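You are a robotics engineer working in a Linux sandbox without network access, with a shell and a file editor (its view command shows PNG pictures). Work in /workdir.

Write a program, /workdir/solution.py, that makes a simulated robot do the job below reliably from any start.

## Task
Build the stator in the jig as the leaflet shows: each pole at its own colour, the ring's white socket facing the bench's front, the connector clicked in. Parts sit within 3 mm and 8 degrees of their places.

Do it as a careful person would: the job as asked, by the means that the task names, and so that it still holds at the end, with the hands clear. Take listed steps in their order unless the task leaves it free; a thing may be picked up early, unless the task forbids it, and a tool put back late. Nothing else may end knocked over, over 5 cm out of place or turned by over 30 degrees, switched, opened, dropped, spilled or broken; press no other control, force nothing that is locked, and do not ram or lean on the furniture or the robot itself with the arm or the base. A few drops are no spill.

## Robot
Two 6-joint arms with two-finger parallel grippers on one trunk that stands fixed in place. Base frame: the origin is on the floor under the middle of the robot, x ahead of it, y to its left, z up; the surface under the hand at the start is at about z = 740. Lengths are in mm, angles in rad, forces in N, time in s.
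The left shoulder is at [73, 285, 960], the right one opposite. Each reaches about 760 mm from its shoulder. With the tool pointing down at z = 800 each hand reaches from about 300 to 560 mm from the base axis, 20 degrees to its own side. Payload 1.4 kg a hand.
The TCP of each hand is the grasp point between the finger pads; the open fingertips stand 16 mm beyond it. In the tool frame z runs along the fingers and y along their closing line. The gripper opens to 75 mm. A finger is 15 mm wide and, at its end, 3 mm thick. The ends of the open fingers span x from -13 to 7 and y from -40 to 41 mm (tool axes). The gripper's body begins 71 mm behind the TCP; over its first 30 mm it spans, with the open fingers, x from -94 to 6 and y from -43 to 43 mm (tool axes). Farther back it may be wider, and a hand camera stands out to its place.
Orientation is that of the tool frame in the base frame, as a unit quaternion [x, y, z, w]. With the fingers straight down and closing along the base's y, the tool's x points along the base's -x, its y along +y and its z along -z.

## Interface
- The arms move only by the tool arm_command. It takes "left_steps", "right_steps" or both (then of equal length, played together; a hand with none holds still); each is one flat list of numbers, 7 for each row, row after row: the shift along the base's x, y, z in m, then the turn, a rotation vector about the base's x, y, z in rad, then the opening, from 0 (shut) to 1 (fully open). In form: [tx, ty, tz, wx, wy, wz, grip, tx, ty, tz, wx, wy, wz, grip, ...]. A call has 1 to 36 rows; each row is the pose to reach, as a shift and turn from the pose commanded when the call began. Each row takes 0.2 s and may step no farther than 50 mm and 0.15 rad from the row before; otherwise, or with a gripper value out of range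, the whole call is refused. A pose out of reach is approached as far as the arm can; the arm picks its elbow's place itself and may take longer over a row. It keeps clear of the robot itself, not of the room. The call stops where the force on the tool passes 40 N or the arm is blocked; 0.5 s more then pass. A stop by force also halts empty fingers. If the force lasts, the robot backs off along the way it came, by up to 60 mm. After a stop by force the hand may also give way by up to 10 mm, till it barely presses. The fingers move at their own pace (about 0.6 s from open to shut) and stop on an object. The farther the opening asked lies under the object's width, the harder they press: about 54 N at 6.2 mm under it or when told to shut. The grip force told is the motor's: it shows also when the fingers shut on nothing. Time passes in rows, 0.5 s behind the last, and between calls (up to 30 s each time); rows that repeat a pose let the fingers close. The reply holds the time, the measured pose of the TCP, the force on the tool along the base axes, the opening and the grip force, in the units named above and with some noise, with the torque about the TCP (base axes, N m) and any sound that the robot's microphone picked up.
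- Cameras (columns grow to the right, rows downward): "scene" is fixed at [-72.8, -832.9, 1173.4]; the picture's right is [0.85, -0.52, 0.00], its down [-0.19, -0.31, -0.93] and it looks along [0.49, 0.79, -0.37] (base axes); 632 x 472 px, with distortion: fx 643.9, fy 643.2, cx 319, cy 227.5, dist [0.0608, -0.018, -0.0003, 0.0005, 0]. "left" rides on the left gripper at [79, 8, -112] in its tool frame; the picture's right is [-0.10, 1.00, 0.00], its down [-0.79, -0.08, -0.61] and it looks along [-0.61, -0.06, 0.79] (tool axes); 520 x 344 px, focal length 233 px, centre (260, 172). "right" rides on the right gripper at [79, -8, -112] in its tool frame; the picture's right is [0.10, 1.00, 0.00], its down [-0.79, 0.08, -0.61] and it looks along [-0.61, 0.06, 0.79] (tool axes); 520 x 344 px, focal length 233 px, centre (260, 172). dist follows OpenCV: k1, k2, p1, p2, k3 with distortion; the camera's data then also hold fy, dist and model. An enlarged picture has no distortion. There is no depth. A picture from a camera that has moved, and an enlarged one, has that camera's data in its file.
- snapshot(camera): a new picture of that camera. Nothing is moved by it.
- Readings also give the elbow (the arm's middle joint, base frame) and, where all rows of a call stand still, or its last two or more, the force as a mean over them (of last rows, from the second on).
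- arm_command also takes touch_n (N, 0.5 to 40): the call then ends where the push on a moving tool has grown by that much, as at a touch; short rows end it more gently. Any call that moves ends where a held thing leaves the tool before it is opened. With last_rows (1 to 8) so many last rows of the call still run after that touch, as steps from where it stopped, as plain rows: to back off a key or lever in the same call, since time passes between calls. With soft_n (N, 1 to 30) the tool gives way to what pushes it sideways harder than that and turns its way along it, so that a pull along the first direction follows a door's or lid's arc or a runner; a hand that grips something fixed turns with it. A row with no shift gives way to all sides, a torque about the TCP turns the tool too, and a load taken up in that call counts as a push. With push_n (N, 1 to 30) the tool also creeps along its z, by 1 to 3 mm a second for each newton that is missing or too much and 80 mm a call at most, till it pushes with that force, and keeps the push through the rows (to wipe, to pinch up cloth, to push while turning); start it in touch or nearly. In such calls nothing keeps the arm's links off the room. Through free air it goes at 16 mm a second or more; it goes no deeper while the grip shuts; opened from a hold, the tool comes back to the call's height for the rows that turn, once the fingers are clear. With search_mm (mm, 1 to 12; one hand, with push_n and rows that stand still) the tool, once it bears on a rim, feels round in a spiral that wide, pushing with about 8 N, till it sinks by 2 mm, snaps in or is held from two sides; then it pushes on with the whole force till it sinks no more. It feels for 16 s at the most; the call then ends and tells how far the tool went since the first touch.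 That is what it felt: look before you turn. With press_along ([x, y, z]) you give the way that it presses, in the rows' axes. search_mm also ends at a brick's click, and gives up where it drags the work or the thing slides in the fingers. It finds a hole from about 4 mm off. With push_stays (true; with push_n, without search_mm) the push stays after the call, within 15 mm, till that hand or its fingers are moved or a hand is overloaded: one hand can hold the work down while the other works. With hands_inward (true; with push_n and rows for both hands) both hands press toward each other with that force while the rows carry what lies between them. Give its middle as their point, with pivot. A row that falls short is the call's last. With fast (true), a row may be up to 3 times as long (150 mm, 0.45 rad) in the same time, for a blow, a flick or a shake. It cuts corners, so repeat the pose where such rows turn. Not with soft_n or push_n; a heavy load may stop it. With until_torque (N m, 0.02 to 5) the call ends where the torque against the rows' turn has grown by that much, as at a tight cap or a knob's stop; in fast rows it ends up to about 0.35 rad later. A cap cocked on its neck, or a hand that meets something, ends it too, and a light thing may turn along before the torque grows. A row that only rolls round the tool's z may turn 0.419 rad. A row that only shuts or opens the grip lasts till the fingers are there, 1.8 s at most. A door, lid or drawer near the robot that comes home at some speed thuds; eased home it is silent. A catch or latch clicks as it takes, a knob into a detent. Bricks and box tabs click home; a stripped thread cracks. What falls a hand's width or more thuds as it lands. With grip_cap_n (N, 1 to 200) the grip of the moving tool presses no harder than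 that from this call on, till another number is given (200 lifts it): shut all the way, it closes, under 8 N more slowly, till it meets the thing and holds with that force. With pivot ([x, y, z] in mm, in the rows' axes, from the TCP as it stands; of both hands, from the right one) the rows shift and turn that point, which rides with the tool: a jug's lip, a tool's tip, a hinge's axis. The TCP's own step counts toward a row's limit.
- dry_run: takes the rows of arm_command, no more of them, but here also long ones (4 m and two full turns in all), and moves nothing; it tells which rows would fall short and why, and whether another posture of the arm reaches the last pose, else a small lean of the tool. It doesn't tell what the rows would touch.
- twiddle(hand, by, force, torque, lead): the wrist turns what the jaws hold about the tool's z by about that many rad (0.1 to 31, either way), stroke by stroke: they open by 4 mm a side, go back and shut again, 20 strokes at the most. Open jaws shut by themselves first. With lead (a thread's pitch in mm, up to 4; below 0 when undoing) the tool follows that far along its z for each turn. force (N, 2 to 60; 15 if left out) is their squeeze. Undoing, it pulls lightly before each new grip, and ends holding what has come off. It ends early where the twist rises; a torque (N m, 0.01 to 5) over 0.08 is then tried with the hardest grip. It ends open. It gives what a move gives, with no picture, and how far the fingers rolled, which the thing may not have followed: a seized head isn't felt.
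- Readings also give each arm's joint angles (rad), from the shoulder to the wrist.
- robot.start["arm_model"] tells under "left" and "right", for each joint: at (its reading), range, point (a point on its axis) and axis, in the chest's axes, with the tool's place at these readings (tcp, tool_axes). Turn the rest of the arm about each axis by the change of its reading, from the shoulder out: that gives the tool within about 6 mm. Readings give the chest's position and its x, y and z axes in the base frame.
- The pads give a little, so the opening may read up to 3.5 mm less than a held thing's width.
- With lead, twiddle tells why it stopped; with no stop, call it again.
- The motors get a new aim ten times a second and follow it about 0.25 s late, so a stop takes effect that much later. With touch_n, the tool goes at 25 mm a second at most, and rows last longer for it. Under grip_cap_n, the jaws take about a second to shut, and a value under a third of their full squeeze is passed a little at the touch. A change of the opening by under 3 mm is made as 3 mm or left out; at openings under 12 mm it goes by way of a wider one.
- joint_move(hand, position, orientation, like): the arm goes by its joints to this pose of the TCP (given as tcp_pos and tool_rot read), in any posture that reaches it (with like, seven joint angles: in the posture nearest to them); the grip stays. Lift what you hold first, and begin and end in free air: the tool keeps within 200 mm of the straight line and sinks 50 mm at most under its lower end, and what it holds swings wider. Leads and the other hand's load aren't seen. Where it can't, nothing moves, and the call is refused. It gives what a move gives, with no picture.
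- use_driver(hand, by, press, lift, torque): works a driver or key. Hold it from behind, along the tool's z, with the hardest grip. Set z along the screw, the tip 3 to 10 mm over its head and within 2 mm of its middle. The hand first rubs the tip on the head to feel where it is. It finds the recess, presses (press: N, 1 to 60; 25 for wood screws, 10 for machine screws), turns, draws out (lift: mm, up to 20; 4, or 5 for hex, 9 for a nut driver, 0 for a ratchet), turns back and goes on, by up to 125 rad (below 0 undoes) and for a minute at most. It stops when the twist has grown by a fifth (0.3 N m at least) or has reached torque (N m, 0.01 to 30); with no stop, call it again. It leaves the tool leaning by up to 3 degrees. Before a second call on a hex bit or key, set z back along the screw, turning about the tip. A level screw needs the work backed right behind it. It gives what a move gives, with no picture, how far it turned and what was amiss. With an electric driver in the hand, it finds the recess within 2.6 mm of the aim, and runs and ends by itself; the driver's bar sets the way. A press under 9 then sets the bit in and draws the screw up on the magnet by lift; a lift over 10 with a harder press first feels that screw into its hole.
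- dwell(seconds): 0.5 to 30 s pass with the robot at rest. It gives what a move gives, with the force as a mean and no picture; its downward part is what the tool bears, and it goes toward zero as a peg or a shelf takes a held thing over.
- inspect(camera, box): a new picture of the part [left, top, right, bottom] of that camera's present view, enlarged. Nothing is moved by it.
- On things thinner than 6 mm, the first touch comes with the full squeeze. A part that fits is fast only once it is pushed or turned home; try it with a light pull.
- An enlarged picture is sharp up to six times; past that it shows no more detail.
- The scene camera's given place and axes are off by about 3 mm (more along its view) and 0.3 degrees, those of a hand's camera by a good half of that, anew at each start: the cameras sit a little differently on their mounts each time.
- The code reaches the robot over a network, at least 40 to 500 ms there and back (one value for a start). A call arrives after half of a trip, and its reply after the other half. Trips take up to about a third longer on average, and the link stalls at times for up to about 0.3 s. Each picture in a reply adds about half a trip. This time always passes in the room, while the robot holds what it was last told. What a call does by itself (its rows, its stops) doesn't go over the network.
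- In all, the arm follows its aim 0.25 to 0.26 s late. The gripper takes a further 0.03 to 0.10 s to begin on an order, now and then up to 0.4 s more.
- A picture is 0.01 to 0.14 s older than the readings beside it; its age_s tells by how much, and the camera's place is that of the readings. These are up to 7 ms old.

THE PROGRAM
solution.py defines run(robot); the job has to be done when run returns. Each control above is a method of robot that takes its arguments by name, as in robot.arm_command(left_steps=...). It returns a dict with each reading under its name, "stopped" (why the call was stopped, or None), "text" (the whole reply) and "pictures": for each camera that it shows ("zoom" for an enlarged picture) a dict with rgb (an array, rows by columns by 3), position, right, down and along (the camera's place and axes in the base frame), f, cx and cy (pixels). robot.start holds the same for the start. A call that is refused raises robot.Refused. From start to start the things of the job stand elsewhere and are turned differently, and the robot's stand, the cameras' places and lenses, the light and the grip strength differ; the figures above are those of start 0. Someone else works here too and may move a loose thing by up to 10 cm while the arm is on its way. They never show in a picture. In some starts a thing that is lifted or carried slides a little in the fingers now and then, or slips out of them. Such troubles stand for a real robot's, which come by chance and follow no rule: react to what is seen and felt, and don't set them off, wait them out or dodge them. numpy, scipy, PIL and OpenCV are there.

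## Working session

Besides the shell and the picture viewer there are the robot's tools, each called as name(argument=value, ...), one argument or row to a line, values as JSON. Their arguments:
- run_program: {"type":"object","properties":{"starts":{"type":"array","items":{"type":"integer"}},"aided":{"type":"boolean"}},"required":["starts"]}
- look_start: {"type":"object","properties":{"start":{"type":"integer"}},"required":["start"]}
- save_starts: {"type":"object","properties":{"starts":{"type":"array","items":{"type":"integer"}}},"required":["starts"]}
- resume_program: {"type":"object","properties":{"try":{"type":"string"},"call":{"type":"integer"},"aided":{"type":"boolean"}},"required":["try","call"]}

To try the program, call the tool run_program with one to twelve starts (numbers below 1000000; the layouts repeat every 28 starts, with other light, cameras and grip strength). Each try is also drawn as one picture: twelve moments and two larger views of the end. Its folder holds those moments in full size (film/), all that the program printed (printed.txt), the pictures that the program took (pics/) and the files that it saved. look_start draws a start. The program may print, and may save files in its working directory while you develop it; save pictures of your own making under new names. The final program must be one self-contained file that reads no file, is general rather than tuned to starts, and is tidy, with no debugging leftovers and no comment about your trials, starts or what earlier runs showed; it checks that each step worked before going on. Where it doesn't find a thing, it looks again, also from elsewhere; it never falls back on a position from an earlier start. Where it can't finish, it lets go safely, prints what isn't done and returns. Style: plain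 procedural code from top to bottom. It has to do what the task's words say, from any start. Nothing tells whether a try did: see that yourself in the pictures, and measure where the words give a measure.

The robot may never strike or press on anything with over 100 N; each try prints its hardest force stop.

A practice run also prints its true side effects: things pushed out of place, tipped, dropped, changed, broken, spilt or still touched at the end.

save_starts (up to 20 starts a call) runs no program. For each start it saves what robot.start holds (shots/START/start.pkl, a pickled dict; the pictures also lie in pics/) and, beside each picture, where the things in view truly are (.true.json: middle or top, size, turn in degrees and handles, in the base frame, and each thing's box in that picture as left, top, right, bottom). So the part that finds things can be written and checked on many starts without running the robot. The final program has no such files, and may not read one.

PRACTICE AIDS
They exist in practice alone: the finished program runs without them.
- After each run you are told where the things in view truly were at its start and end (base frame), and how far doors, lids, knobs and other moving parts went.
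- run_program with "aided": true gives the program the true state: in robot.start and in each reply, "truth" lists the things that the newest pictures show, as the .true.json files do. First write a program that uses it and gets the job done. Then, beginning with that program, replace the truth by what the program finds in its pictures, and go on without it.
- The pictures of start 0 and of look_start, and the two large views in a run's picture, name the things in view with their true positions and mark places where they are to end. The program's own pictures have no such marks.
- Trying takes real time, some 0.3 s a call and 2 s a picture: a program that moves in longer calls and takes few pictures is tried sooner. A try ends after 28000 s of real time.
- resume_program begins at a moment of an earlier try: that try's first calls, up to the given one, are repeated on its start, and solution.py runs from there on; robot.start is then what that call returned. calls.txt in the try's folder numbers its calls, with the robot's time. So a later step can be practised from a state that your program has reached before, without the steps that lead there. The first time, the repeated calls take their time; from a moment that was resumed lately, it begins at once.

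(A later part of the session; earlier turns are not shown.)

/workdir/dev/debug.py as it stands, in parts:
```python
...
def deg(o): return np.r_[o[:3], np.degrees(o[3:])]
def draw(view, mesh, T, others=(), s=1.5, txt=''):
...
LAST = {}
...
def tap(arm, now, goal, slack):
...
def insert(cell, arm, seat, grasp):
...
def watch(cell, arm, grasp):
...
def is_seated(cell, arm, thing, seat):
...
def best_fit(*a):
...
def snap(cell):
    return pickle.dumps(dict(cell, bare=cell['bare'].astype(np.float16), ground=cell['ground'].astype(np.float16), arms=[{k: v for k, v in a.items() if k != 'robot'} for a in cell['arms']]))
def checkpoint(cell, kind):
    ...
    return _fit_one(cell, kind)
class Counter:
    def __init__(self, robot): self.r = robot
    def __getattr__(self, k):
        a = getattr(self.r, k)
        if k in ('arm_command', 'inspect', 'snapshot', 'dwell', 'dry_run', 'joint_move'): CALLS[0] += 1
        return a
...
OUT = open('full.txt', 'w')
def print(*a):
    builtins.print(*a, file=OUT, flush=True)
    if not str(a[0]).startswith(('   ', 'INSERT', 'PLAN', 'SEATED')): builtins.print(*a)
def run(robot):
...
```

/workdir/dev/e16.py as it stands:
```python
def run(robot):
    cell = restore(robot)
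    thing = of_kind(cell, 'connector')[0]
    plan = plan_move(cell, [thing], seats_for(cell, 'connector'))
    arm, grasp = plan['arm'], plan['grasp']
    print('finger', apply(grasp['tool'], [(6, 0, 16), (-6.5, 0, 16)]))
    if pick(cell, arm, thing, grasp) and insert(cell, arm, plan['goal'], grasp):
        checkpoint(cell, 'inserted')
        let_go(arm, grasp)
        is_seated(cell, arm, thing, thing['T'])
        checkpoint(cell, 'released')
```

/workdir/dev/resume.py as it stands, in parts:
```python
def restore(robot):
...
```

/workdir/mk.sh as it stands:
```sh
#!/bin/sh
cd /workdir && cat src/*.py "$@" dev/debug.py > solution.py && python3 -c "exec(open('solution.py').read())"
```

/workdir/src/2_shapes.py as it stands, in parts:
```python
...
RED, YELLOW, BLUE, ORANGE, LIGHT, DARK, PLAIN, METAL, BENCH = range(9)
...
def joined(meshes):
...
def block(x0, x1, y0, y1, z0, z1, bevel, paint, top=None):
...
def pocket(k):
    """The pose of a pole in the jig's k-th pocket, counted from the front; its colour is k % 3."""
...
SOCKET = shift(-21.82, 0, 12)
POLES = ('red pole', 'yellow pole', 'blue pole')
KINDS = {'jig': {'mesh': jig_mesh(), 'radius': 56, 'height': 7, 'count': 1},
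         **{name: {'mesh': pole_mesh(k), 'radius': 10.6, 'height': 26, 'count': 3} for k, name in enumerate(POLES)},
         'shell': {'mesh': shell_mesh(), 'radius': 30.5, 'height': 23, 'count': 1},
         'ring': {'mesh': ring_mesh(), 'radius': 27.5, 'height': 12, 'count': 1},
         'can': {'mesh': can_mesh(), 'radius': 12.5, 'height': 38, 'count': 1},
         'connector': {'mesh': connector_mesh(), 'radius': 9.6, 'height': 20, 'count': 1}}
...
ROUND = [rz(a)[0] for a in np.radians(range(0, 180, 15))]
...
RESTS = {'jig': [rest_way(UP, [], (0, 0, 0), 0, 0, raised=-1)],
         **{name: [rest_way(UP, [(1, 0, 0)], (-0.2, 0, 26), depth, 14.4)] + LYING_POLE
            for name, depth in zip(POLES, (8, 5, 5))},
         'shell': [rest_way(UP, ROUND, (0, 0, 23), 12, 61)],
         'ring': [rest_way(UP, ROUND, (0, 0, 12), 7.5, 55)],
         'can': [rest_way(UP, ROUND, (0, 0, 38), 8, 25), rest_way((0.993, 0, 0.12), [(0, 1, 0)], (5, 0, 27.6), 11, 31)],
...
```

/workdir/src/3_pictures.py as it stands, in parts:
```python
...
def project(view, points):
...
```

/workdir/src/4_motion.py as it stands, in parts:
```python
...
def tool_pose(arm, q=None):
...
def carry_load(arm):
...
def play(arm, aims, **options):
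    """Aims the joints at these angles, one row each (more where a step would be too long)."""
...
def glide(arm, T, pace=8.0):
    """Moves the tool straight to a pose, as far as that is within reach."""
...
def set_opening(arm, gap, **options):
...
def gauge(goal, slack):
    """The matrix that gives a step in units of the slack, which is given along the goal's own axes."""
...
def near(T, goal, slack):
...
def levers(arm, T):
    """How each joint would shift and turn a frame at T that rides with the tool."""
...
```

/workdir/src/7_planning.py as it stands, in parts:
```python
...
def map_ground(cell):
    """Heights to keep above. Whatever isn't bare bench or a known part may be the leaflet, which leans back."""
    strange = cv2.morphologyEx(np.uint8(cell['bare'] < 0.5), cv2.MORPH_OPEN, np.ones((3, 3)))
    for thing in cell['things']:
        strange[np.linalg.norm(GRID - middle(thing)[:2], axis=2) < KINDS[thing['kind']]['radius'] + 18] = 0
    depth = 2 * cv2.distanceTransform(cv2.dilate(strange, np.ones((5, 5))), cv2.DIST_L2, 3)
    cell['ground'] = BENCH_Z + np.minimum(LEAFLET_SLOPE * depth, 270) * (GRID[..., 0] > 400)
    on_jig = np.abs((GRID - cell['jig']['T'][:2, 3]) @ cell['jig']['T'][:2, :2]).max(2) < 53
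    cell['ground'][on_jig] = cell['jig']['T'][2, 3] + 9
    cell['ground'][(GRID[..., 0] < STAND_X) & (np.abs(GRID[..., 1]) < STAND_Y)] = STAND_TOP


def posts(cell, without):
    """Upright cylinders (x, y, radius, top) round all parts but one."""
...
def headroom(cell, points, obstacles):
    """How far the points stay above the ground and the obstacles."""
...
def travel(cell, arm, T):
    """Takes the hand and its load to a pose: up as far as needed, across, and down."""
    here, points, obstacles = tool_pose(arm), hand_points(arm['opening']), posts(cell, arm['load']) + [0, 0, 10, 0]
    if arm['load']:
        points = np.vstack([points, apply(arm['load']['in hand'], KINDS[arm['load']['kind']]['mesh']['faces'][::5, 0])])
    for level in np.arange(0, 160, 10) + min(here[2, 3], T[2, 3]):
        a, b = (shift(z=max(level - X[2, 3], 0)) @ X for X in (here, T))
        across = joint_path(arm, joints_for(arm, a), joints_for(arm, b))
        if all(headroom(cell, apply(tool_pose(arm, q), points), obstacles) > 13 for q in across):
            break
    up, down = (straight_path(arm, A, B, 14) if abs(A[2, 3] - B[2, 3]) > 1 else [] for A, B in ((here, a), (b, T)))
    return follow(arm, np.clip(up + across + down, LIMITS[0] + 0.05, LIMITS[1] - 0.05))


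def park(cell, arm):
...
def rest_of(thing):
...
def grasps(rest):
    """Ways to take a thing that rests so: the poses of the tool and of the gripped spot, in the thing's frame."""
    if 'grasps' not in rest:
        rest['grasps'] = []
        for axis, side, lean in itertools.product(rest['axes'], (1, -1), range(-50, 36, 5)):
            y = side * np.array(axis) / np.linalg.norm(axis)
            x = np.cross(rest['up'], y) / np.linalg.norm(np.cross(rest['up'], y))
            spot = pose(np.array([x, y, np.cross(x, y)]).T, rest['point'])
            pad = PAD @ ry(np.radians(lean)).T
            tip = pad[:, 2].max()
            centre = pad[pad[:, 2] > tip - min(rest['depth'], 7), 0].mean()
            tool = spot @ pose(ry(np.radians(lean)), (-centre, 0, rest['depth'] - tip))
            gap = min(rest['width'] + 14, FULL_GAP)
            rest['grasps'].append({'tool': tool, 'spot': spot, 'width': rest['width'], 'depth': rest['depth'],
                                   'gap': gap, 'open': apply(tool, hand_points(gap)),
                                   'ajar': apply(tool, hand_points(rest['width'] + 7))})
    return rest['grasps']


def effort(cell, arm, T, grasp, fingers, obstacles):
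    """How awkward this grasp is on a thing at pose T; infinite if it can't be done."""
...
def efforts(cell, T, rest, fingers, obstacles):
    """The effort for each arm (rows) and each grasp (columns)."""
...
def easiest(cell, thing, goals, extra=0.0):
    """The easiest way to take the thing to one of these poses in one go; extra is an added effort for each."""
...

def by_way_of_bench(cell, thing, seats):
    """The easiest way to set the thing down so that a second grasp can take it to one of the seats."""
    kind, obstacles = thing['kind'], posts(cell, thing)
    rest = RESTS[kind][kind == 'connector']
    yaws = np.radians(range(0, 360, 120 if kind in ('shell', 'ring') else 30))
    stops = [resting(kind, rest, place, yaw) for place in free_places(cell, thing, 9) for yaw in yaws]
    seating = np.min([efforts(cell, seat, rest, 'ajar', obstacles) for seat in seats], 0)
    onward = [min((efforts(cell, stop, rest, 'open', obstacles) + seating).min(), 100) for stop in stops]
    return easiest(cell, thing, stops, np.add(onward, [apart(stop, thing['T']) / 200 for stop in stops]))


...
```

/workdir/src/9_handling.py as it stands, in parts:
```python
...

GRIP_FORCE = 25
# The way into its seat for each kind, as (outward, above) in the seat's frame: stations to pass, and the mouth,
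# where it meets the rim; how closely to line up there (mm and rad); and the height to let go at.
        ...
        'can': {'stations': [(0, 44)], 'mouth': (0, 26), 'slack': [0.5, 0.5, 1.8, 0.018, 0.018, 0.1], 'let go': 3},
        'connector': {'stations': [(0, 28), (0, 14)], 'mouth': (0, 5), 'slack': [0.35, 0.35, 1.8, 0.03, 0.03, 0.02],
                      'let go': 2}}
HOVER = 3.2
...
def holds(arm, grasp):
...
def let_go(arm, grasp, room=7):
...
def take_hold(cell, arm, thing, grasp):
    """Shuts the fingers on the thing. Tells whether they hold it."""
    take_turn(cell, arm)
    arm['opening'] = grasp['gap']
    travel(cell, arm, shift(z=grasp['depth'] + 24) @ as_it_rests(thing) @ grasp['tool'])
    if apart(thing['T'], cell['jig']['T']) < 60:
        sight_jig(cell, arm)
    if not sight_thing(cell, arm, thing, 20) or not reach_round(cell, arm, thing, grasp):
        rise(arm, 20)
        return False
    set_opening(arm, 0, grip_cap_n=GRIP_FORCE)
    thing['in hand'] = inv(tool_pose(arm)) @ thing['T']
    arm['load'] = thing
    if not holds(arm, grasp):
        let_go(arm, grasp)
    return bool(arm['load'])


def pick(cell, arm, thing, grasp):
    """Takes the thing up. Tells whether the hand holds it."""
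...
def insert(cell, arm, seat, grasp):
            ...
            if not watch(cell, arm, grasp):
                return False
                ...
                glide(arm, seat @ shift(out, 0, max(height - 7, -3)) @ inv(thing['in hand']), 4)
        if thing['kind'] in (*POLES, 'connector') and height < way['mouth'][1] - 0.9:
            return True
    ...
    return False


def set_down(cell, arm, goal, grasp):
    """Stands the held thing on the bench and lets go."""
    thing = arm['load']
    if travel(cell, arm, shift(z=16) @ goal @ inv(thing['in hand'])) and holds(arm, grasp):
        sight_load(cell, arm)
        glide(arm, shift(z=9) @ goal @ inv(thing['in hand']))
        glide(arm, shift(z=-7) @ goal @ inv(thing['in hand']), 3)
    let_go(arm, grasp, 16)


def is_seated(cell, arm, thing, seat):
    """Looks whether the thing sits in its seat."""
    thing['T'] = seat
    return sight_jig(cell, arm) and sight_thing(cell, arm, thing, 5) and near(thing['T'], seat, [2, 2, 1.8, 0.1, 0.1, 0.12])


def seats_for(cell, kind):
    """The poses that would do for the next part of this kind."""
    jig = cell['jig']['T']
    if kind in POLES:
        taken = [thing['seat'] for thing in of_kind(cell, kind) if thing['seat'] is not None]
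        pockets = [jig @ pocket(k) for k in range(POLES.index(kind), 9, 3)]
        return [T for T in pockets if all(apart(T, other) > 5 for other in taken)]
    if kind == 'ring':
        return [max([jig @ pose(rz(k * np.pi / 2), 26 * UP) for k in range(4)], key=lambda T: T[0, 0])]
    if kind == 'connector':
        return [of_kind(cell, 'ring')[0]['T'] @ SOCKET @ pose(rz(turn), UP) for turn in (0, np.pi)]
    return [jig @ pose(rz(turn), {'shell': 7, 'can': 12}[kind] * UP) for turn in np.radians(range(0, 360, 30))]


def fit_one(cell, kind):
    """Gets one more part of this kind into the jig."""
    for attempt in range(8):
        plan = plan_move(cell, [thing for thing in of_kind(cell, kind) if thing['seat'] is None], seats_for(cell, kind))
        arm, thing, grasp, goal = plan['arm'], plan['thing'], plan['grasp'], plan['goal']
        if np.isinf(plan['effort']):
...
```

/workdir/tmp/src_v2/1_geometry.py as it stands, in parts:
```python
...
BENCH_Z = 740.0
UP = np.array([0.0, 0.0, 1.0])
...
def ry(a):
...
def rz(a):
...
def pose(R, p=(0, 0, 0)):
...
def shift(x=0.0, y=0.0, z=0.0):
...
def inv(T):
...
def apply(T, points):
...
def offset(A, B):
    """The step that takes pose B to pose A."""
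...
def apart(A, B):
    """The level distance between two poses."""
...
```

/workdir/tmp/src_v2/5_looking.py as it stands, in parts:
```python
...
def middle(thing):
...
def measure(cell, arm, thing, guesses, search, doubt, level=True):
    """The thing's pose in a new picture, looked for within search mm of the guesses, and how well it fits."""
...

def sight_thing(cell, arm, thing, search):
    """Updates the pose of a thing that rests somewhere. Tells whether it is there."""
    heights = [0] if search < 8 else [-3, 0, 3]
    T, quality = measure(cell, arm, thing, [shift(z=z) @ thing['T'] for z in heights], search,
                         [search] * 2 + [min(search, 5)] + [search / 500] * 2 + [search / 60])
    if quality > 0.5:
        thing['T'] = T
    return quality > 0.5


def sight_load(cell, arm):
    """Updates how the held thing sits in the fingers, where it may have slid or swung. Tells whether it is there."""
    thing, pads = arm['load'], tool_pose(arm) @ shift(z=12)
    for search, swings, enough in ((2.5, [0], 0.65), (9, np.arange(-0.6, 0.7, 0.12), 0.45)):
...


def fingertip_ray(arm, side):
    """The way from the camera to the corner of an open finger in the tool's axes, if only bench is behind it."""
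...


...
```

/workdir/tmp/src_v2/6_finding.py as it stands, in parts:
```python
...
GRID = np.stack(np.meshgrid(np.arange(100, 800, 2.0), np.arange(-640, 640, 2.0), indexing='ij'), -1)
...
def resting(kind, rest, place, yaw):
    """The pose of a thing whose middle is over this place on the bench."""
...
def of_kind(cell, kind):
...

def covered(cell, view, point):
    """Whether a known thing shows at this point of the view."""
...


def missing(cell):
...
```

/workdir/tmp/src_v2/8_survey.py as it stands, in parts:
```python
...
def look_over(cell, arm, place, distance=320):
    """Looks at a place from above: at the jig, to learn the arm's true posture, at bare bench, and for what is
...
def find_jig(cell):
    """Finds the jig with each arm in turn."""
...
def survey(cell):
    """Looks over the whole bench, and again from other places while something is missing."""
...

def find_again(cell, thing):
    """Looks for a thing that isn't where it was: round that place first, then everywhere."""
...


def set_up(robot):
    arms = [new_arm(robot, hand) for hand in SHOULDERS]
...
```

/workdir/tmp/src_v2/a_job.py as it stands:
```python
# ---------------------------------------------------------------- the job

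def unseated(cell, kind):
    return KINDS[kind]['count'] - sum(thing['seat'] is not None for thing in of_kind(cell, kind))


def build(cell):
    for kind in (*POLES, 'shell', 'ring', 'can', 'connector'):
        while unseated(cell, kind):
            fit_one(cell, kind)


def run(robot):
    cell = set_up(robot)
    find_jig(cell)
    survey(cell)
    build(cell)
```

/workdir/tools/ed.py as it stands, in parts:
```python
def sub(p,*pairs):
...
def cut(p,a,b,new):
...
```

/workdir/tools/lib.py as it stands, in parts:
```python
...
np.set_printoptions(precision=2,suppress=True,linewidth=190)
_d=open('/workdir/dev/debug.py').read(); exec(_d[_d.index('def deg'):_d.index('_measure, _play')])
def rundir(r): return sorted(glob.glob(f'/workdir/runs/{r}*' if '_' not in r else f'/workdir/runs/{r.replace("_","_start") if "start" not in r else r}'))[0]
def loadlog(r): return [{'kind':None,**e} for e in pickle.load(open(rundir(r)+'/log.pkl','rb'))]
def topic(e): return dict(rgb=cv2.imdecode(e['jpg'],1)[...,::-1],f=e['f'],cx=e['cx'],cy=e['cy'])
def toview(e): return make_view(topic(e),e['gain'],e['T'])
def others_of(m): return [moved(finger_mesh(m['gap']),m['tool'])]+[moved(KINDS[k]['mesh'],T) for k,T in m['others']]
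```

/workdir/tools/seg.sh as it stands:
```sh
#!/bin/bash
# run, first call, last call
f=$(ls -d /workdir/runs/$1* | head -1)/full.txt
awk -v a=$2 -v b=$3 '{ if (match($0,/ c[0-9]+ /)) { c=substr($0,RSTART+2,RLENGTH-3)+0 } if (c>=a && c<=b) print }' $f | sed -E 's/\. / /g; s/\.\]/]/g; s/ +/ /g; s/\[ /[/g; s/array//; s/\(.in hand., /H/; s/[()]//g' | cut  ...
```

```bash
cd /workdir && cat > tmp/e1.py <<'E'
exec(open('/workdir/tools/ed.py').read())
cut('src/5_looking.py','def sight_load','def fingertip_ray','''def face_on(arm, thing):
    """Whether this is the connector and shows the camera only its flat side, which doesn't tell its tilt."""
    ray = middle(thing) - apply(tool_pose(arm), arm['mount'][:3, 3])
    return thing['kind'] == 'connector' and abs(ray @ thing['T'][:3, 0]) > 0.97 * np.linalg.norm(ray)


def sight_load(cell, arm):
    """Updates how the held thing sits in the fingers, where it may have slid or swung. Tells whether it is there."""
    thing, pads = arm['load'], tool_pose(arm) @ shift(z=12)
    first = (2.5, [0], 1e-4, 0.48) if face_on(arm, thing) else (2.5, [0], 0.04, 0.65)
    for search, swings, turn, enough in (first, (9, np.arange(-0.6, 0.7, 0.12), 0.15, 0.45)):
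        guesses = [pads @ pose(ry(swing)) @ inv(pads) @ thing['T'] for swing in swings]
        T, quality = measure(cell, arm, thing, guesses, search, [search / 2] * 3 + [turn] * 3, level=False)
        if quality > enough:
            thing['in hand'] = inv(tool_pose(arm)) @ T
            carry_load(arm)
            return True
    return False


''')
E
python3 tmp/e1.py && ./mk.sh dev/resume.py dev/e16.py
```

```text
(no output)
```

resume_program(
  try="020_start0",
  call=860,
)

```text
start 0: the program ran to its end; ended at 777 s after 38 calls; force stops 0; side effects: none; picture: runs/021_start0/film.png
truly, at the start (base frame, mm): red wound pole middle [336.0, -44.0, 753.0], turned -153.0 degrees; yellow wound pole middle [537.0, -32.0, 753.0], turned -158.0 degrees; blue wound pole middle [392.0, -54.0, 753.0], turned 45.0 degrees; red wound pole middle [424.0, -6.0, 753.0], turned -121.0 degrees; yellow wound pole middle [495.0, -32.0, 753.0], turned -24.0 degrees; blue wound pole middle [267.0, -2.0, 753.0], turned -157.0 degrees; red wound pole middle [511.0, 107.0, 753.0], turned 165.0 degrees; yellow wound pole middle [307.0, 7.0, 753.0], turned 156.0 degrees; blue wound pole middle [355.0, 59.0, 753.0], turned -150.0 degrees; stator shell middle [268.0, -348.0, 751.0], turned 92.0 degrees; bus ring middle [422.0, -430.0, 749.0], turned -69.0 degrees; rotor can middle [525.0, -169.0, 759.0], turned 154.0 degrees; phase connector middle [439.0, -352.0, 744.0], turned -173.0 degrees
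truly, at the end (base frame, mm): red wound pole middle [424.0, -140.0, 767.0], turned 178.0 degrees; yellow wound pole middle [429.0, -153.0, 767.0], turned -141.0 degrees; blue wound pole middle [430.0, -127.0, 767.0], turned 138.0 degrees; red wound pole middle [455.0, -158.0, 767.0], turned -58.0 degrees; yellow wound pole middle [463.0, -147.0, 767.0], turned -19.0 degrees; blue wound pole middle [463.0, -134.0, 767.0], turned 20.0 degrees; red wound pole middle [455.0, -123.0, 767.0], turned 60.0 degrees; yellow wound pole middle [442.0, -121.0, 767.0], turned 99.0 degrees; blue wound pole middle [442.0, -161.0, 767.0], turned -99.0 degrees; stator shell middle [444.0, -141.0, 773.0], turned -149.0 degrees; bus ring middle [444.0, -141.0, 789.0], turned -89.0 degrees; rotor can middle [444.0, -141.0, 785.0], turned 152.0 degrees; phase connector middle [422.0, -142.0, 805.0], turned 90.0 degrees; nine-pole stator leaflet middle [726.0, -166.0, 873.0], turned -100.0 degrees
finger [[ 4.47  0.    6.1 ]
 [-2.7   0.   16.34]]
wall 62 cpu 5 calls 898
```

```bash
cd /workdir && tools/seg.sh 021 860 1000 150; ls runs/021_start0; grep -o 'red wound pole middle [^;]*;' runs/012_start0/*.txt runs/020_start0/*.txt | head
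```

```text
PLAN c862 connector [435.52 -345.06 745.2 ] up [1 -0 0] right seat [424.57 -133.81 791.84] effort 5.34 z [0.05 -0.57 -0.82] [0.82 -0.02 -0.58] q [0.6 
finger [[4.47 0 6.1 ]
 [-2.7 0 16.34]]
 move c863 t=744.8 right rows 31 to [433.19 -333.43 788.43] err [4 4 1 3 -2 2] [-1.35 1.48 -1.4 ] gap 32.2
 #1 connector q=0.85 [4.56 -1.5 1.45 -0.66 -0.09 0.55] 
 move c865 t=747.0 right rows 5 to [438.04 -335.63 771.88] err [0 -2 4 -3 -7 -0] [-0.9 0.64 -0.88] gap 32.2
 #2 connector q=0.79 [-0.31 -0.5 -0.55 -0.03 -0.04 -0.09] 
 move c867 t=748.9 right rows 4 to [440.3 -335.31 760.49] err [1 -7 5 -13 -5 -1] [1.65 1.45 0.49] gap 32.2
 #3 connector q=0.82 [0.41 0.17 0.33 -0.06 -0.04 0 ] 
 tap c869 miss [1.2 1.5 0.18 -0.71 0.48 0.07] want [-3 0 0 7 -2 -5] got [-2 0 0 6 -2 -3] gap 32.2
 #4 connector q=0.81 [-0.12 1.29 -0.18 -0.03 -0.05 0.12] 
 move c872 t=754.2 right rows 4 to [438.6 -336.23 771.04] err [0 3 2 -2 0 0] [-0.96 -0.23 -1.28] gap 16.2
 #5 connector q=0.78 [0.7 0.09 -0.13 -0 0 -0 ] H[7.82, -0.04, 22.88]
 move c875 t=763.5 right rows 38 to [408.42 -134.56 837 ] err [-3 0 1 11 -8 1] [-1.82 -1.06 -2.26] gap 16.2
 #6 connector q=0.77 [0.54 0 -0.02 0 -0 -0 ] H[7.52, -0.02, 23.33]
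 #7 jig q=0.96 [0.8 1.68 0.6 0.75 -0.05 -0.02] 
 #8 ring q=0.91 [0.48 0.03 0.66 0 -0.18 -0.57] 
 at #8 [2.56 2.26 24.42 0.91 -0.94 0.73] 
 move c879 t=766.1 right rows 4 to [408.65 -133.92 824.75] err [-2 -2 1 10 -7 -5] [-1.36 -0.84 -1.06] gap 16.2
 #9 connector q=0.78 [0 0.01 -0 0 -0 -0 ] H[7.52, -0.01, 23.34]
 #10 jig q=0.94 [-1.31 0.02 -0.88 0.02 0.1 0.14] 
 #11 ring q=0.90 [0.23 0.04 0.08 -0.08 -0.03 -0 ] 
 at #11 [0.51 0.89 13.59 0.25 -0.46 0.22] 
 tap c883 miss [-1.57 -1.69 -5.41 -0.55 0.87 -0.22] want [0 20 0 -23 0 8] got [0 17 0 -20 0 5] gap 16.2
 #12 connector q=0.76 [0.04 -0 0 0 -0 -0 ] H[7.5 , -0.01, 23.37]
 #13 jig q=0.93 [0.34 0.21 0.71 0.02 -0.1 0.09] 
 #14 ring q=0.84 [0.11 -0.04 0.03 -0.06 -0.02 0.01] 
 at #14 [-0.23 -0.01 9.87 -0.12 -0.44 -0.04] 
 tap c887 miss [-0.88 -0.82 -1.69 -0.18 0.84 0.04] want [0 11 0 -14 0 3] got [-2 11 0 -14 -2 2] gap 16.2
 #15 connector q=0.74 [-0.05 0 -0 0 -0 -0 ] H[7.53, -0.01, 23.32]
 #16 jig q=0.91 [-0.24 -0.45 -0.58 0.03 0.09 -0.02] 
 #17 ring q=0.81 [0.09 -0.01 -0.05 0 0.01 -0.04] 
 at #17 [-1.28 -0.84 8.58 -0.35 -0.24 -0.06] 
 dip c891 6.6 [0 19 0 -2 0 0]
 #18 connector q=0.76 [-0.03 0.01 -0 0 -0 -0 ] H[7.55, -0 , 23.3 ]
 #19 jig q=0.90 [0.32 0.07 0.32 0.02 -0.08 -0.01] 
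 #20 ring q=0.63 [-0.42 0.35 -0.12 0.02 -0.07 0.07] 
 at #20 [0.73 1.14 1.87 0.28 -1.16 -0.12] 
INSERT c894 True
 move c896 t=776.6 right rows 5 to [411.79 -132.18 838.7 ] err [-0 2 -5 -4 -2 -0] [2.05 1.8 1.54] gap 24.1
 #21 jig q=0.98 [1.18 0.71 1.21 0.08 -0.06 -0.03] 
 #22 connector q=0.90 [-0.29 0.04 -0.34 0.14 -0.78 0.01] 
SEATED c898 connector True released at [0 0 0 0 0 0] now [0.29 -0.03 -0.34 -0.16 0.77 0.01]
wall 62 cpu 5 calls 898
calls.txt
film
film.png
full.txt
log.pkl
pics
printed.txt
solution.py
```

```bash
cd /workdir && ls runs/020_start0/film runs/021_start0/film; python3 tools/see.py 021 3 1.1 17 20 18 21 22 22r
```

```text
runs/020_start0/film:
00_0s.png
01_39s.png
02_75s.png
03_115s.png
04_165s.png
05_233s.png
06_321s.png
07_444s.png
08_614s.png
09_718s.png
10_845s.png
11_941s.png

runs/021_start0/film:
00_599s.png
01_599s.png
02_633s.png
03_633s.png
04_667s.png
05_667s.png
06_702s.png
07_702s.png
08_745s.png
09_745s.png
10_777s.png
11_777s.png
```

View /workdir/tmp/a.png

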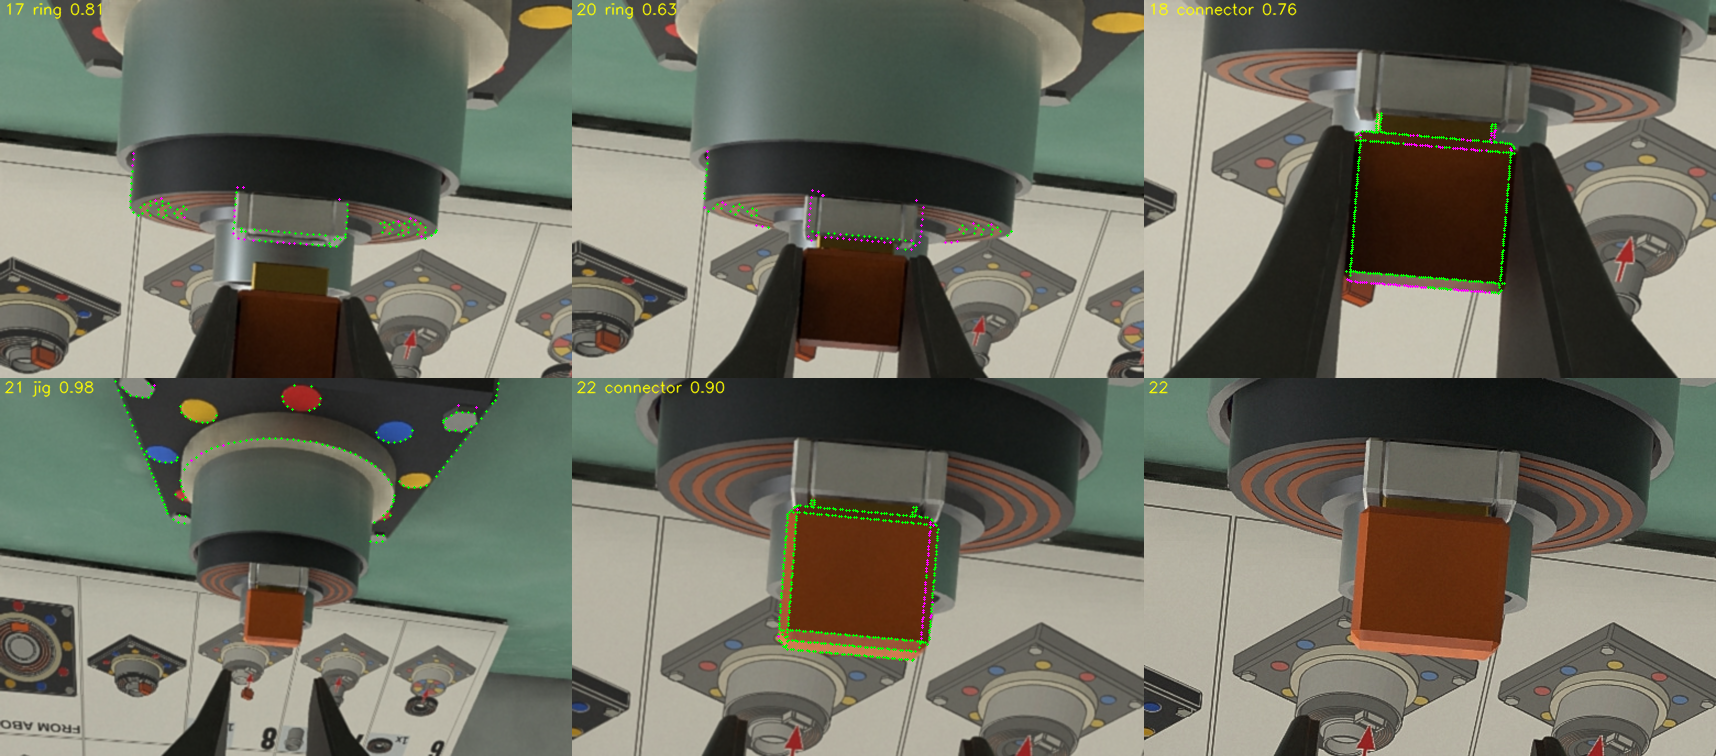

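```bash
cd /workdir && python3 - <<'E'
import cv2,numpy as np
fs=['runs/020_start0/film/00_0s.png','runs/020_start0/film/09_718s.png','runs/020_start0/film/11_941s.png','runs/021_start0/film/11_777s.png']
ims=[cv2.imread(f) for f in fs]; print([i.shape for i in ims])
h,w=ims[0].shape[:2]; s=w/632
cv2.imwrite('tmp/a.png',np.hstack([cv2.resize(i[int(225*s):int(305*s),int(320*s):int(420*s)],(400,320),interpolation=cv2.INTER_CUBIC) for i in ims]))
E
```

```text
[(400, 640, 3), (400, 640, 3), (400, 640, 3), (400, 640, 3)]
```

View /workdir/tmp/a.png

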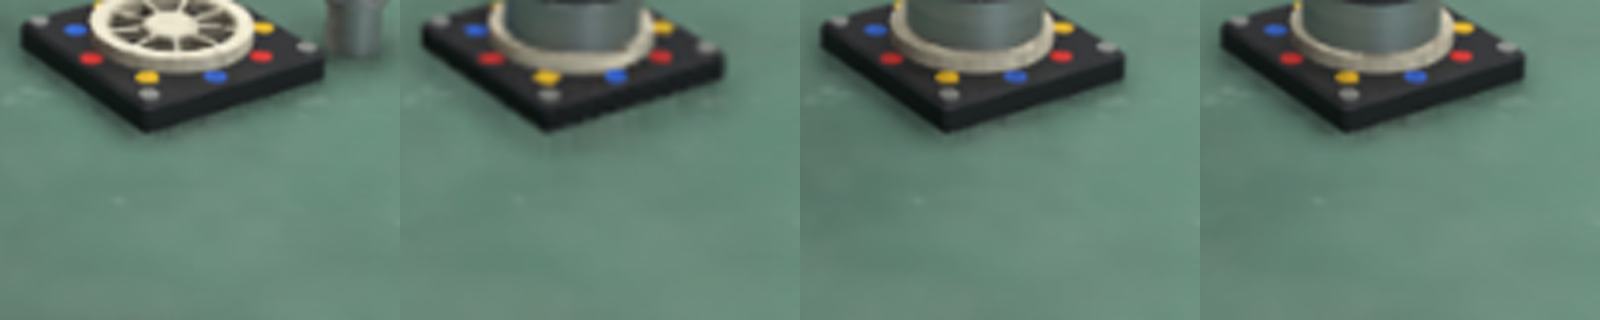

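```bash
cd /workdir && python3 tools/resume.py 021 898 && tail -2 runs/021_start0/calls.txt && cat > dev/e17.py <<'E'
def run(robot):
    cell = restore(robot)
    thing = of_kind(cell, 'connector')[0]; ring = of_kind(cell, 'ring')[0]
    plan = easiest(cell, thing, [thing['T']])
    arm, grasp = plan['arm'], plan['grasp']
    print('plan', arm['hand'], plan['effort'], (thing['T'] @ grasp['tool'])[:3, 2])
    LAST['seat'] = SOCKET @ pose(rz(np.pi), UP)
    if take_hold(cell, arm, thing, grasp):
        watch(cell, arm, grasp)
        checkpoint(cell, 'held')
        set_opening(arm, 0, grip_cap_n=50)
        q = arm['q']; lead = levers(arm, arm['load']['T'])[:3].T @ -UP / STIFFNESS
        print('lead', lead * 1e3)
        for force in range(6, 45, 4):
            reply = play(arm, [q + lead * (force - 2), q + lead * force, q + lead * force, q + lead * force])
            watch(cell, arm, grasp)
            print('F', force, reply[arm['hand'] + '_ft_force'], np.rint((arm['q'] - q) * 1e3), deg(offset(inv(ring['T'] @ LAST['seat']) @ thing['T'], np.eye(4))), thing['in hand'][:3, 3])
            if 'click' in reply['text'] or reply['stopped'] or reply[arm['hand'] + '_ft_force'][2] > 34: break
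        q = arm['q']
        play(arm, [q + lead * f for f in np.linspace(force, 0, 6)[1:]])
        watch(cell, arm, grasp)
        let_go(arm, grasp)
        is_seated(cell, arm, thing, ring['T'] @ LAST['seat'])
E
./mk.sh dev/resume.py dev/e17.py
```

```text
[(894, 'inserted'), (898, 'released')]
897 776.7 s inspect
898 777.0 s inspect
```

resume_program(
  try="021_start0",
  call=898,
)

```text
start 0: the program ran to its end; ended at 824 s after 63 calls; force stops 0; side effects: none; picture: runs/022_start0/film.png
truly, at the start (base frame, mm): red wound pole middle [336.0, -44.0, 753.0], turned -153.0 degrees; yellow wound pole middle [537.0, -32.0, 753.0], turned -158.0 degrees; blue wound pole middle [392.0, -54.0, 753.0], turned 45.0 degrees; red wound pole middle [424.0, -6.0, 753.0], turned -121.0 degrees; yellow wound pole middle [495.0, -32.0, 753.0], turned -24.0 degrees; blue wound pole middle [267.0, -2.0, 753.0], turned -157.0 degrees; red wound pole middle [511.0, 107.0, 753.0], turned 165.0 degrees; yellow wound pole middle [307.0, 7.0, 753.0], turned 156.0 degrees; blue wound pole middle [355.0, 59.0, 753.0], turned -150.0 degrees; stator shell middle [268.0, -348.0, 751.0], turned 92.0 degrees; bus ring middle [422.0, -430.0, 749.0], turned -69.0 degrees; rotor can middle [525.0, -169.0, 759.0], turned 154.0 degrees; phase connector middle [439.0, -352.0, 744.0], turned -173.0 degrees
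truly, at the end (base frame, mm): blue wound pole middle [442.0, -161.0, 767.0], turned -99.0 degrees; stator shell middle [444.0, -141.0, 773.0], turned -149.0 degrees; bus ring middle [444.0, -141.0, 789.0], turned -88.0 degrees; rotor can middle [444.0, -141.0, 785.0], turned 152.0 degrees; phase connector middle [422.0, -142.0, 803.0], turned 90.0 degrees; nine-pole stator leaflet middle [726.0, -166.0, 873.0], turned -100.0 degrees
plan right 0.2909704844945933 [ 0.08 -0.   -1.  ]
lead [ 0.    4.6   2.59 -2.13  1.04  0.02]
F 6 [1.8, 0.8, 4.6] [ 2.  0.  2. -3.  2.  0.] [ 0.28  0.31  1.32 -0.02 -0.31 -1.64] [-0.5   0.02 28.18]
F 10 [1.3, 1.0, 6.7] [ 2.  1.  4. -3.  2.  0.] [ 0.27  0.31  1.3  -0.05 -0.45 -1.66] [-0.51  0.02 28.19]
F 14 [0.8, 1.2, 14.2] [ 2.  1.  7. -9.  3.  0.] [ 0.08  0.33  1.03 -0.01 -0.57 -1.76] [-0.5   0.01 28.18]
  !! call 925 ['heard: snap']
F 18 [-2.8, 0.0, 15.3] [  2.   3.  12. -16.   2.   0.] [ 0.2  -0.04  0.27 -0.11 -0.6  -1.82] [-0.45  0.01 28.12]
F 22 [-2.0, -1.2, 18.8] [  2.   5.  11. -14.   2.   0.] [ 0.22 -0.05  0.26 -0.08 -0.71 -1.79] [-0.45  0.01 28.13]
F 26 [-1.0, 0.4, 24.5] [  4.   5.  14. -17.   3.   0.] [ 0.19 -0.05  0.2  -0.12 -0.7  -1.74] [-0.45  0.02 28.11]
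F 30 [-0.7, -0.2, 26.8] [  4.   7.  19. -19.   3.   0.] [ 0.23 -0.05  0.26 -0.05 -0.84 -1.86] [-0.46  0.01 28.11]
F 34 [0.6, -0.2, 28.8] [  2.  12.  21. -19.   3.   0.] [ 0.23 -0.03  0.27 -0.03 -0.92 -1.81] [-0.46  0.01 28.11]
F 38 [-3.0, -0.6, 32.1] [  4.  19.  21. -19.   3.   0.] [ 0.24 -0.03  0.27 -0.03 -0.96 -1.8 ] [-0.47  0.01 28.12]
F 42 [0.7, 0.0, 35.3] [  2.  20.  21. -21.   3.   0.] [ 0.16 -0.03  0.05 -0.07 -0.7  -1.85] [-0.59  0.02 28.07]
wall 141 cpu 11 calls 961
```

```bash
cd /workdir && cat > tmp/e1.py <<'E'
exec(open('/workdir/tools/ed.py').read())
cut('src/5_looking.py','def sight_thing','def face_on','''def sight_thing(cell, arm, thing, search):
    """Updates the pose of a thing that rests somewhere. Tells whether it is there."""
    heights = [0] if search < 8 else [-3, 0, 3]
    turns = np.linspace(-0.12, 0.12, 7) if thing['kind'] == 'ring' else [0]
    guesses = [shift(z=z) @ thing['T'] @ pose(rz(turn)) for z in heights for turn in turns]
    T, quality = measure(cell, arm, thing, guesses, search,
                         [search] * 2 + [min(search, 5)] + [search / 500] * 2 + [search / 60])
    if quality > 0.5:
        thing['T'] = T
    return quality > 0.5


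''')
p='src/7_planning.py'
sub(p,("""    cell['ground'][on_jig] = cell['jig']['T'][2, 3] + 9
""","""    on_nest = np.linalg.norm(GRID - cell['jig']['T'][:2, 3], axis=2) < 38
    cell['ground'][on_jig] = cell['jig']['T'][2, 3] + 1 + 7 * on_nest[on_jig]
"""),
("""        if all(headroom(cell, apply(tool_pose(arm, q), points), obstacles) > 13 for q in across):
            break
""","""        swept = np.vstack([apply(tool_pose(arm, q), points) for q in across])
        if headroom(cell, swept, obstacles) > 13 and swept[:, 2].min() > BENCH_Z + KINDS['can']['height']:
            break
"""))
cut(p,'def by_way_of_bench',None,'''def stopovers(cell, thing, rest, goals, extra):
    """Poses for the thing to rest on the bench in this way, and the effort of going on from each to a goal."""
    kind, obstacles = thing['kind'], posts(cell, thing)
    yaws = np.radians(range(0, 360, 120 if rest['axes'] is ROUND else 30))
    stops = [resting(kind, rest, place, yaw) for place in free_places(cell, thing, 9) for yaw in yaws]
    ending = np.min([efforts(cell, goal, rest, 'ajar', obstacles) + more for goal, more in zip(goals, extra)], 0)
    return stops, [(efforts(cell, stop, rest, 'open', obstacles) + ending).min() + 2 + apart(stop, thing['T']) / 200
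                   for stop in stops]


def plan_move(cell, things, seats):
    """The next move for one of these like things: into a seat if there is an easy way, else to a stopover on the
    bench, where it is handed to the other arm, turned or stood up."""
    kind = things[0]['kind']
    plans = [dict(easiest(cell, thing, seats), seat=True) for thing in things
             if kind == 'connector' or rest_of(thing)['up'] is UP]
    for thing in things:
        goals, extra = seats, np.zeros(len(seats))
        for rest, enough in ((RESTS[kind][kind == 'connector'], 3), (rest_of(thing), 12)):
            if min([plan['effort'] for plan in plans], default=np.inf) > enough:
                goals, extra = stopovers(cell, thing, rest, goals, extra)
                plans.append(dict(easiest(cell, thing, goals, extra), seat=False))
    return min(plans, key=lambda plan: plan['effort'])


''')
p='src/8_survey.py'
cut(p,'def find_again','def set_up','''def forget(cell, things):
    cell['things'] = [thing for thing in cell['things'] if not any(thing is other for other in things)]


def find_again(cell, thing):
    """Looks for a thing that isn't where it was: round that place first, then everywhere."""
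    forget(cell, [thing])
    place = middle(thing)[:2]
    arms = sorted(cell['arms'], key=lambda arm: apart(tool_pose(arm), thing['T']))
    for arm, aside in itertools.product(arms, ((0, 0), (75, 0), (-50, 50), (-20, -80))):
        if missing(cell):
            look_over(cell, arm, np.clip(place + aside, (280, -480), (620, 480)))
    if missing(cell):
        survey(cell)
    map_ground(cell)


''')
p='src/9_handling.py'
sub(p,("""[(0, 28), (0, 14)], 'mouth': (0, 5), 'slack': [0.35, 0.35, 1.8, 0.03, 0.03, 0.02],
                      'let go': 2}}""","""[(0, 27), (0, 13)], 'mouth': (0, 4), 'slack': [0.5, 0.45, 1.8, 0.03, 0.03, 0.025],
                      'let go': 1.2}}"""),
("if thing['kind'] in (*POLES, 'connector') and height","if thing['kind'] in POLES and height"),
("    if apart(thing['T'], cell['jig']['T']) < 60:\n","    if on_jig(cell, thing):\n"))
cut(p,'def set_down',None,'''def set_down(cell, arm, goal, grasp):
    """Stands the held thing on the bench and lets go."""
    tool = goal @ inv(arm['load']['in hand'])
    if travel(cell, arm, shift(z=16) @ tool) and holds(arm, grasp) and sight_load(cell, arm):
        tool = goal @ inv(arm['load']['in hand'])
        glide(arm, shift(z=9) @ tool)
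        glide(arm, shift(z=-6) @ tool, 3)
    let_go(arm, grasp, 16)


def put_aside(cell, arm, grasp):
    """Gets rid of whatever the hand still holds, at a free place on the bench."""
    thing = arm['load']
    if not holds(arm, grasp):
        return let_go(arm, grasp)
    stops = [resting(thing['kind'], grasp['rest'], place, yaw)
             for place in free_places(cell, thing, 9) for yaw in np.radians(range(0, 360, 30))]
    obstacles = posts(cell, thing)
    set_down(cell, arm, min(stops, key=lambda stop: effort(cell, arm, stop, grasp, 'open', obstacles)), grasp)


def push(arm):
    """Pushes the held thing straight down, ever harder, till it is heard to snap in. Tells whether it was."""
    set_opening(arm, 0, grip_cap_n=2 * GRIP_FORCE)
    q, lead = arm['q'], -levers(arm, arm['load']['T'])[2] / STIFFNESS
    for force in range(8, 44, 4):
        reply = play(arm, [q + lead * (force - 2)] + [q + lead * force] * 3)
        heard = any(sound in reply['text'] for sound in ('snap', 'click'))
        if heard or reply['stopped'] or reply[arm['hand'] + '_ft_force'][2] > HARDEST_PUSH:
            break
    play(arm, np.linspace(arm['aim'], arm['q'], 6))
    return heard


''')
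sub(p,("GRIP_FORCE = 25\n","GRIP_FORCE, HARDEST_PUSH = 25, 33\n"),("    arm['load'] = thing\n","    arm['load'], arm['grasp'] = thing, grasp\n"))
sub('src/7_planning.py',("'gap': gap, 'open'","'rest': rest, 'gap': gap, 'open'"))
sub('src/6_finding.py',("def covered(","def on_jig(cell, thing):\n    return apart(thing['T'], cell['jig']['T']) < 60\n\n\ndef covered("))
open('src/a_job.py','w').write('''# ---------------------------------------------------------------- the job

def loose(cell, kind):
    return [thing for thing in of_kind(cell, kind) if thing['seat'] is None]


def seats_for(cell, kind):
    """The poses that would do for the next part of this kind; for the connector, before it is clicked in."""
    jig = cell['jig']['T']
    if kind in POLES:
        taken = [thing['seat'] for thing in of_kind(cell, kind) if thing['seat'] is not None]
        pockets = [jig @ pocket(k) for k in range(POLES.index(kind), 9, 3)]
        return [T for T in pockets if all(apart(T, other) > 5 for other in taken)]
    if kind == 'ring':
        return [max([jig @ pose(rz(k * np.pi / 2), 26 * UP) for k in range(4)], key=lambda T: T[0, 0])]
    if kind == 'connector':
        return [of_kind(cell, 'ring')[0]['T'] @ SOCKET @ pose(rz(turn), 2.4 * UP) for turn in (0, np.pi)]
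    return [jig @ pose(rz(turn), {'shell': 7, 'can': 12}[kind] * UP) for turn in np.radians(range(0, 360, 30))]


def is_seated(cell, arm, thing, seat):
    """Looks whether the thing sits in its seat."""
    thing['T'] = seat
    slack = [3, 3, 1.8, 0.2, 0.2, 0.2] if thing['kind'] == 'connector' else [2.2, 2.2, 2, 0.1, 0.1, 0.1]
    return sight_thing(cell, arm, thing, 5) and near(thing['T'], seat, slack)


def view_jig(cell, arm):
    """Takes the camera to where it sees the whole jig."""
    return look_over(cell, arm, middle(cell['jig']), 250) or look_over(cell, arm, middle(cell['jig']))


def make_move(cell, plan):
    """Carries out a plan. Tells whether the thing got to where it was meant to."""
    arm, thing, grasp, goal = plan['arm'], plan['thing'], plan['grasp'], plan['goal']
    if not pick(cell, arm, thing, grasp):
        return False
    if not plan['seat']:
        set_down(cell, arm, goal, grasp)
        return sight_thing(cell, arm, thing, 10)
    if not insert(cell, arm, goal, grasp):
        put_aside(cell, arm, grasp)
        return False
    let_go(arm, grasp)
    if any(look(cell, arm) and is_seated(cell, arm, thing, goal) for look in (sight_jig, view_jig)):
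        thing['seat'] = goal
    return thing['seat'] is not None


def fit_one(cell, kind):
    """Gets one more part of this kind into the jig."""
    failures = 0
    for _ in range(10):
        plan = plan_move(cell, loose(cell, kind), seats_for(cell, kind))
        if np.isinf(plan['effort']):
            raise RuntimeError(f'no hand can get at the {kind}')
        if make_move(cell, plan):
            if plan['seat']:
                return
            continue
        failures += 1
        if not sight_thing(cell, plan['arm'], plan['thing'], 10):
            find_again(cell, plan['thing'])
        if failures % 2 == 0:
            forget(cell, [thing for thing in cell['things'] if not on_jig(cell, thing)])
            survey(cell)
    raise RuntimeError(f'the {kind} would not go in')


def fit_all(cell, kinds):
    for kind in kinds:
        while loose(cell, kind):
            fit_one(cell, kind)


def out_of_place(cell, kinds):
    """Those fitted parts of these kinds that neither camera sees in their seats."""
    things = [thing for kind in kinds for thing in of_kind(cell, kind)]
    for arm in sorted(cell['arms'], key=lambda arm: apart(tool_pose(arm), cell['jig']['T'])):
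        if things and view_jig(cell, arm):
            things = [thing for thing in things if not is_seated(cell, arm, thing, thing['seat'])]
    return things


def fit_poles(cell):
    """Fits the nine poles, and again any that the others have unsettled."""
    for _ in range(3):
        fit_all(cell, POLES)
        unsettled = out_of_place(cell, POLES)
        if not unsettled:
            return
        for thing in unsettled:
            thing['seat'] = None
    raise RuntimeError('the poles do not stay in their pockets')


def square_ring(cell, arm, grasp):
    """Turns the ring by the held connector till its socket faces the front."""
    ring, thing = of_kind(cell, 'ring')[0], arm['load']
    for _ in range(8):
        turn = offset(ring['seat'], ring['T'])[5]
        if abs(turn) < 0.05:
            break
        goal = ring['T'] @ pose(rz(np.clip(turn, -0.07, 0.07))) @ inv(ring['T']) @ thing['T']
        tap(arm, thing['T'], goal, gauge(goal, [0.5, 0.4, 1, 0.03, 0.03, 0.03]))
        if not watch(cell, arm, grasp):
            break


def click_in(cell):
    """Takes the connector from above where it stands in the socket, and pushes it home."""
    thing = of_kind(cell, 'connector')[0]
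    for _ in range(4):
        fit_all(cell, ['connector'])
        plan = easiest(cell, thing, [thing['T']])
        arm, grasp = plan['arm'], plan['grasp']
        if np.isfinite(plan['effort']) and take_hold(cell, arm, thing, grasp):
            heard, seen = push(arm), watch(cell, arm, grasp)
            height = (thing['T'] - seats_for(cell, 'connector')[0])[2, 3]
            if seen:
                square_ring(cell, arm, grasp)
            thing['seat'] = thing['T'] if heard or height < 1.5 else None
            let_go(arm, grasp)
            if heard or (seen and height < -0.8):
                return
    raise RuntimeError('the connector would not click in')


def build(cell):
    fit_poles(cell)
    fit_all(cell, ['shell', 'ring', 'can'])
    click_in(cell)
    amiss = out_of_place(cell, ['ring', 'can', 'connector'])
    if amiss:
        raise RuntimeError('out of place at the last look: ' + ', '.join(thing['kind'] for thing in amiss))


def withdraw(cell):
    for arm in cell['arms']:
        with contextlib.suppress(arm['robot'].Refused):
            if arm['load']:
                put_aside(cell, arm, arm['grasp'])
            park(cell, arm)


def run(robot):
    cell = set_up(robot)
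    try:
        find_jig(cell)
        survey(cell)
        build(cell)
        print('The stator is built.')
    except (RuntimeError, robot.Refused) as trouble:
        undone = [kind for kind in KINDS if kind != 'jig' and (loose(cell, kind) or kind in missing(cell))]
        print(f"Not finished: {trouble}. Not fitted: {', '.join(undone) or 'nothing'}.")
    withdraw(cell)
''')
sub('dev/debug.py',("if k != 'robot'}","if k not in ('robot', 'grasp')}"),
("def print(*a):\n    builtins.print(*a, file=OUT, flush=True)\n    if not str(a[0]).startswith(('   ', 'INSERT', 'PLAN', 'SEATED')): builtins.print(*a)",
 "def print(*a):\n    builtins.print(*a, file=OUT, flush=True)\n    if not str(a[0]).startswith(('   ', 'INSERT', 'PLAN', 'SEATED', 'FIND')): builtins.print(*a)"),
("class Counter:","_find_again, _survey = find_again, survey\ndef find_again(cell, thing):\n    print(f'FIND c{CALLS[0]} again', thing['kind'], middle(thing)); _find_again(cell, thing); print(f'FIND c{CALLS[0]} found', middle(cell['things'][-1]), cell['things'][-1]['T'][2, :3])\ndef survey(cell):\n    print(f'FIND c{CALLS[0]} survey'); _survey(cell); print(f'FIND c{CALLS[0]} surveyed', [(t['kind'][:3], *np.rint(middle(t)).astype(int).tolist()) for t in cell['things']])\nclass Counter:"))
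E
python3 tmp/e1.py && ./mk.sh && cat > tmp/c2.py <<'E'
exec(open('/workdir/tools/lib.py').read())
for r in ('021','022'):
  L=loadlog(r); P={e['n']:e for e in L if e['kind']=='pic'}; M={e['n']:e for e in L if e['kind']=='measure'}
  for n,m in list(M.items())[:22]:
    if m['what']=='ring':
        v=toview(P[n]); t=time.time()
        T,q=best_fit(v,KINDS['ring']['mesh'],[m['T0']@pose(rz(a)) for a in np.linspace(-.12,.12,7)],3,m['doubt'],others_of(m))
        print(n,round(m['q'],2),deg(offset(m['T'],m['T0'])),round(q,2),deg(offset(T,m['T0'])),round(time.time()-t,2))
E
python3 tmp/c2.py
```

```text
8 0.91 [ 0.48  0.03  0.66  0.   -0.18 -0.57] 0.9 [ 0.52  0.03  0.65  0.01 -0.16 -0.64] 0.5
11 0.9 [ 0.23  0.04  0.08 -0.08 -0.03 -0.  ] 0.84 [ 0.22  0.05  0.09 -0.08 -0.06  0.07] 0.44
14 0.84 [ 0.11 -0.04  0.03 -0.06 -0.02  0.01] 0.75 [ 0.01 -0.04  0.03 -0.03  0.01 -4.33] 0.43
17 0.81 [ 0.09 -0.01 -0.05  0.    0.01 -0.04] 0.79 [ 0.06  0.   -0.05  0.01  0.01 -0.03] 0.42
20 0.63 [-0.42  0.35 -0.12  0.02 -0.07  0.07] 0.55 [-0.14  0.37 -0.19  0.01 -0.04  2.34] 0.43
7 0.94 [-0.82  0.3  -0.62 -0.09  0.27  2.15] 0.94 [-0.82  0.3  -0.64 -0.1   0.27  2.16] 0.69
10 0.94 [-0.17 -0.06  0.08 -0.02 -0.12  0.06] 0.94 [-0.18 -0.06  0.08 -0.02 -0.11  0.06] 0.67
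13 0.93 [ 0.02 -0.02 -0.02 -0.   -0.06  0.02] 0.93 [ 0.02 -0.02 -0.02 -0.   -0.06  0.02] 0.67
16 0.95 [-0.24  0.    0.11  0.05 -0.33  0.08] 0.95 [-0.24  0.    0.11  0.04 -0.33  0.08] 0.66
19 0.96 [ 0.19 -0.09 -0.07  0.04 -0.02  0.02] 0.96 [ 0.19 -0.09 -0.06  0.04 -0.02  0.02] 0.66
22 0.93 [ 0.02  0.01 -0.01  0.01 -0.02 -0.02] 0.93 [ 0.02  0.02 -0.01  0.01 -0.02 -0.02] 0.66
```

```bash
cd /workdir && cat > tmp/c1.py <<'E'
exec(open('/workdir/tools/lib.py').read())
walls = [(2.35, 4.62, -6.75, 6.75), (-4.62, -2.35, -6.75, 6.75), (-4.62, 4.62, 6.35, 8.62), (-4.62, 4.62, -8.62, -6.35)]
mesh=joined([block(*w,-1,6,0.4,METAL) for w in walls])
ims=[];ims2=[]
for r,n,k in (('021',9,11),('021',15,17),('020',36,36)):
    L=loadlog(r); P={e['n']:e for e in L if e['kind']=='pic'}; M={e['n']:e for e in L if e['kind']=='measure'}
    m=M[k]; v=toview(P[n]); v['T']=P[k]['T']; T=m['T']@SOCKET
    c,d=project(v,apply(T,(0,0,3))); h=13*v['f']/d; s=270/h
    def crop(im): 
        im=cv2.copyMakeBorder(im,300,300,300,300,0); x,y=int(c[0]*s)+300,int(c[1]*s)+300; return im[y-190:y+190,x-270:x+270]
    ims.append(crop(cv2.resize(np.uint8(np.clip(topic(P[n])['rgb']*P[n]['gain'],0,255)),None,fx=s,fy=s,interpolation=cv2.INTER_CUBIC)))
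    ims2.append(crop(draw(v,mesh,T,others_of(m),s)))
pgrid(ims+ims2,3,'/workdir/tmp/a.png')
E
python3 tmp/c1.py
```

```text
(no output)
```

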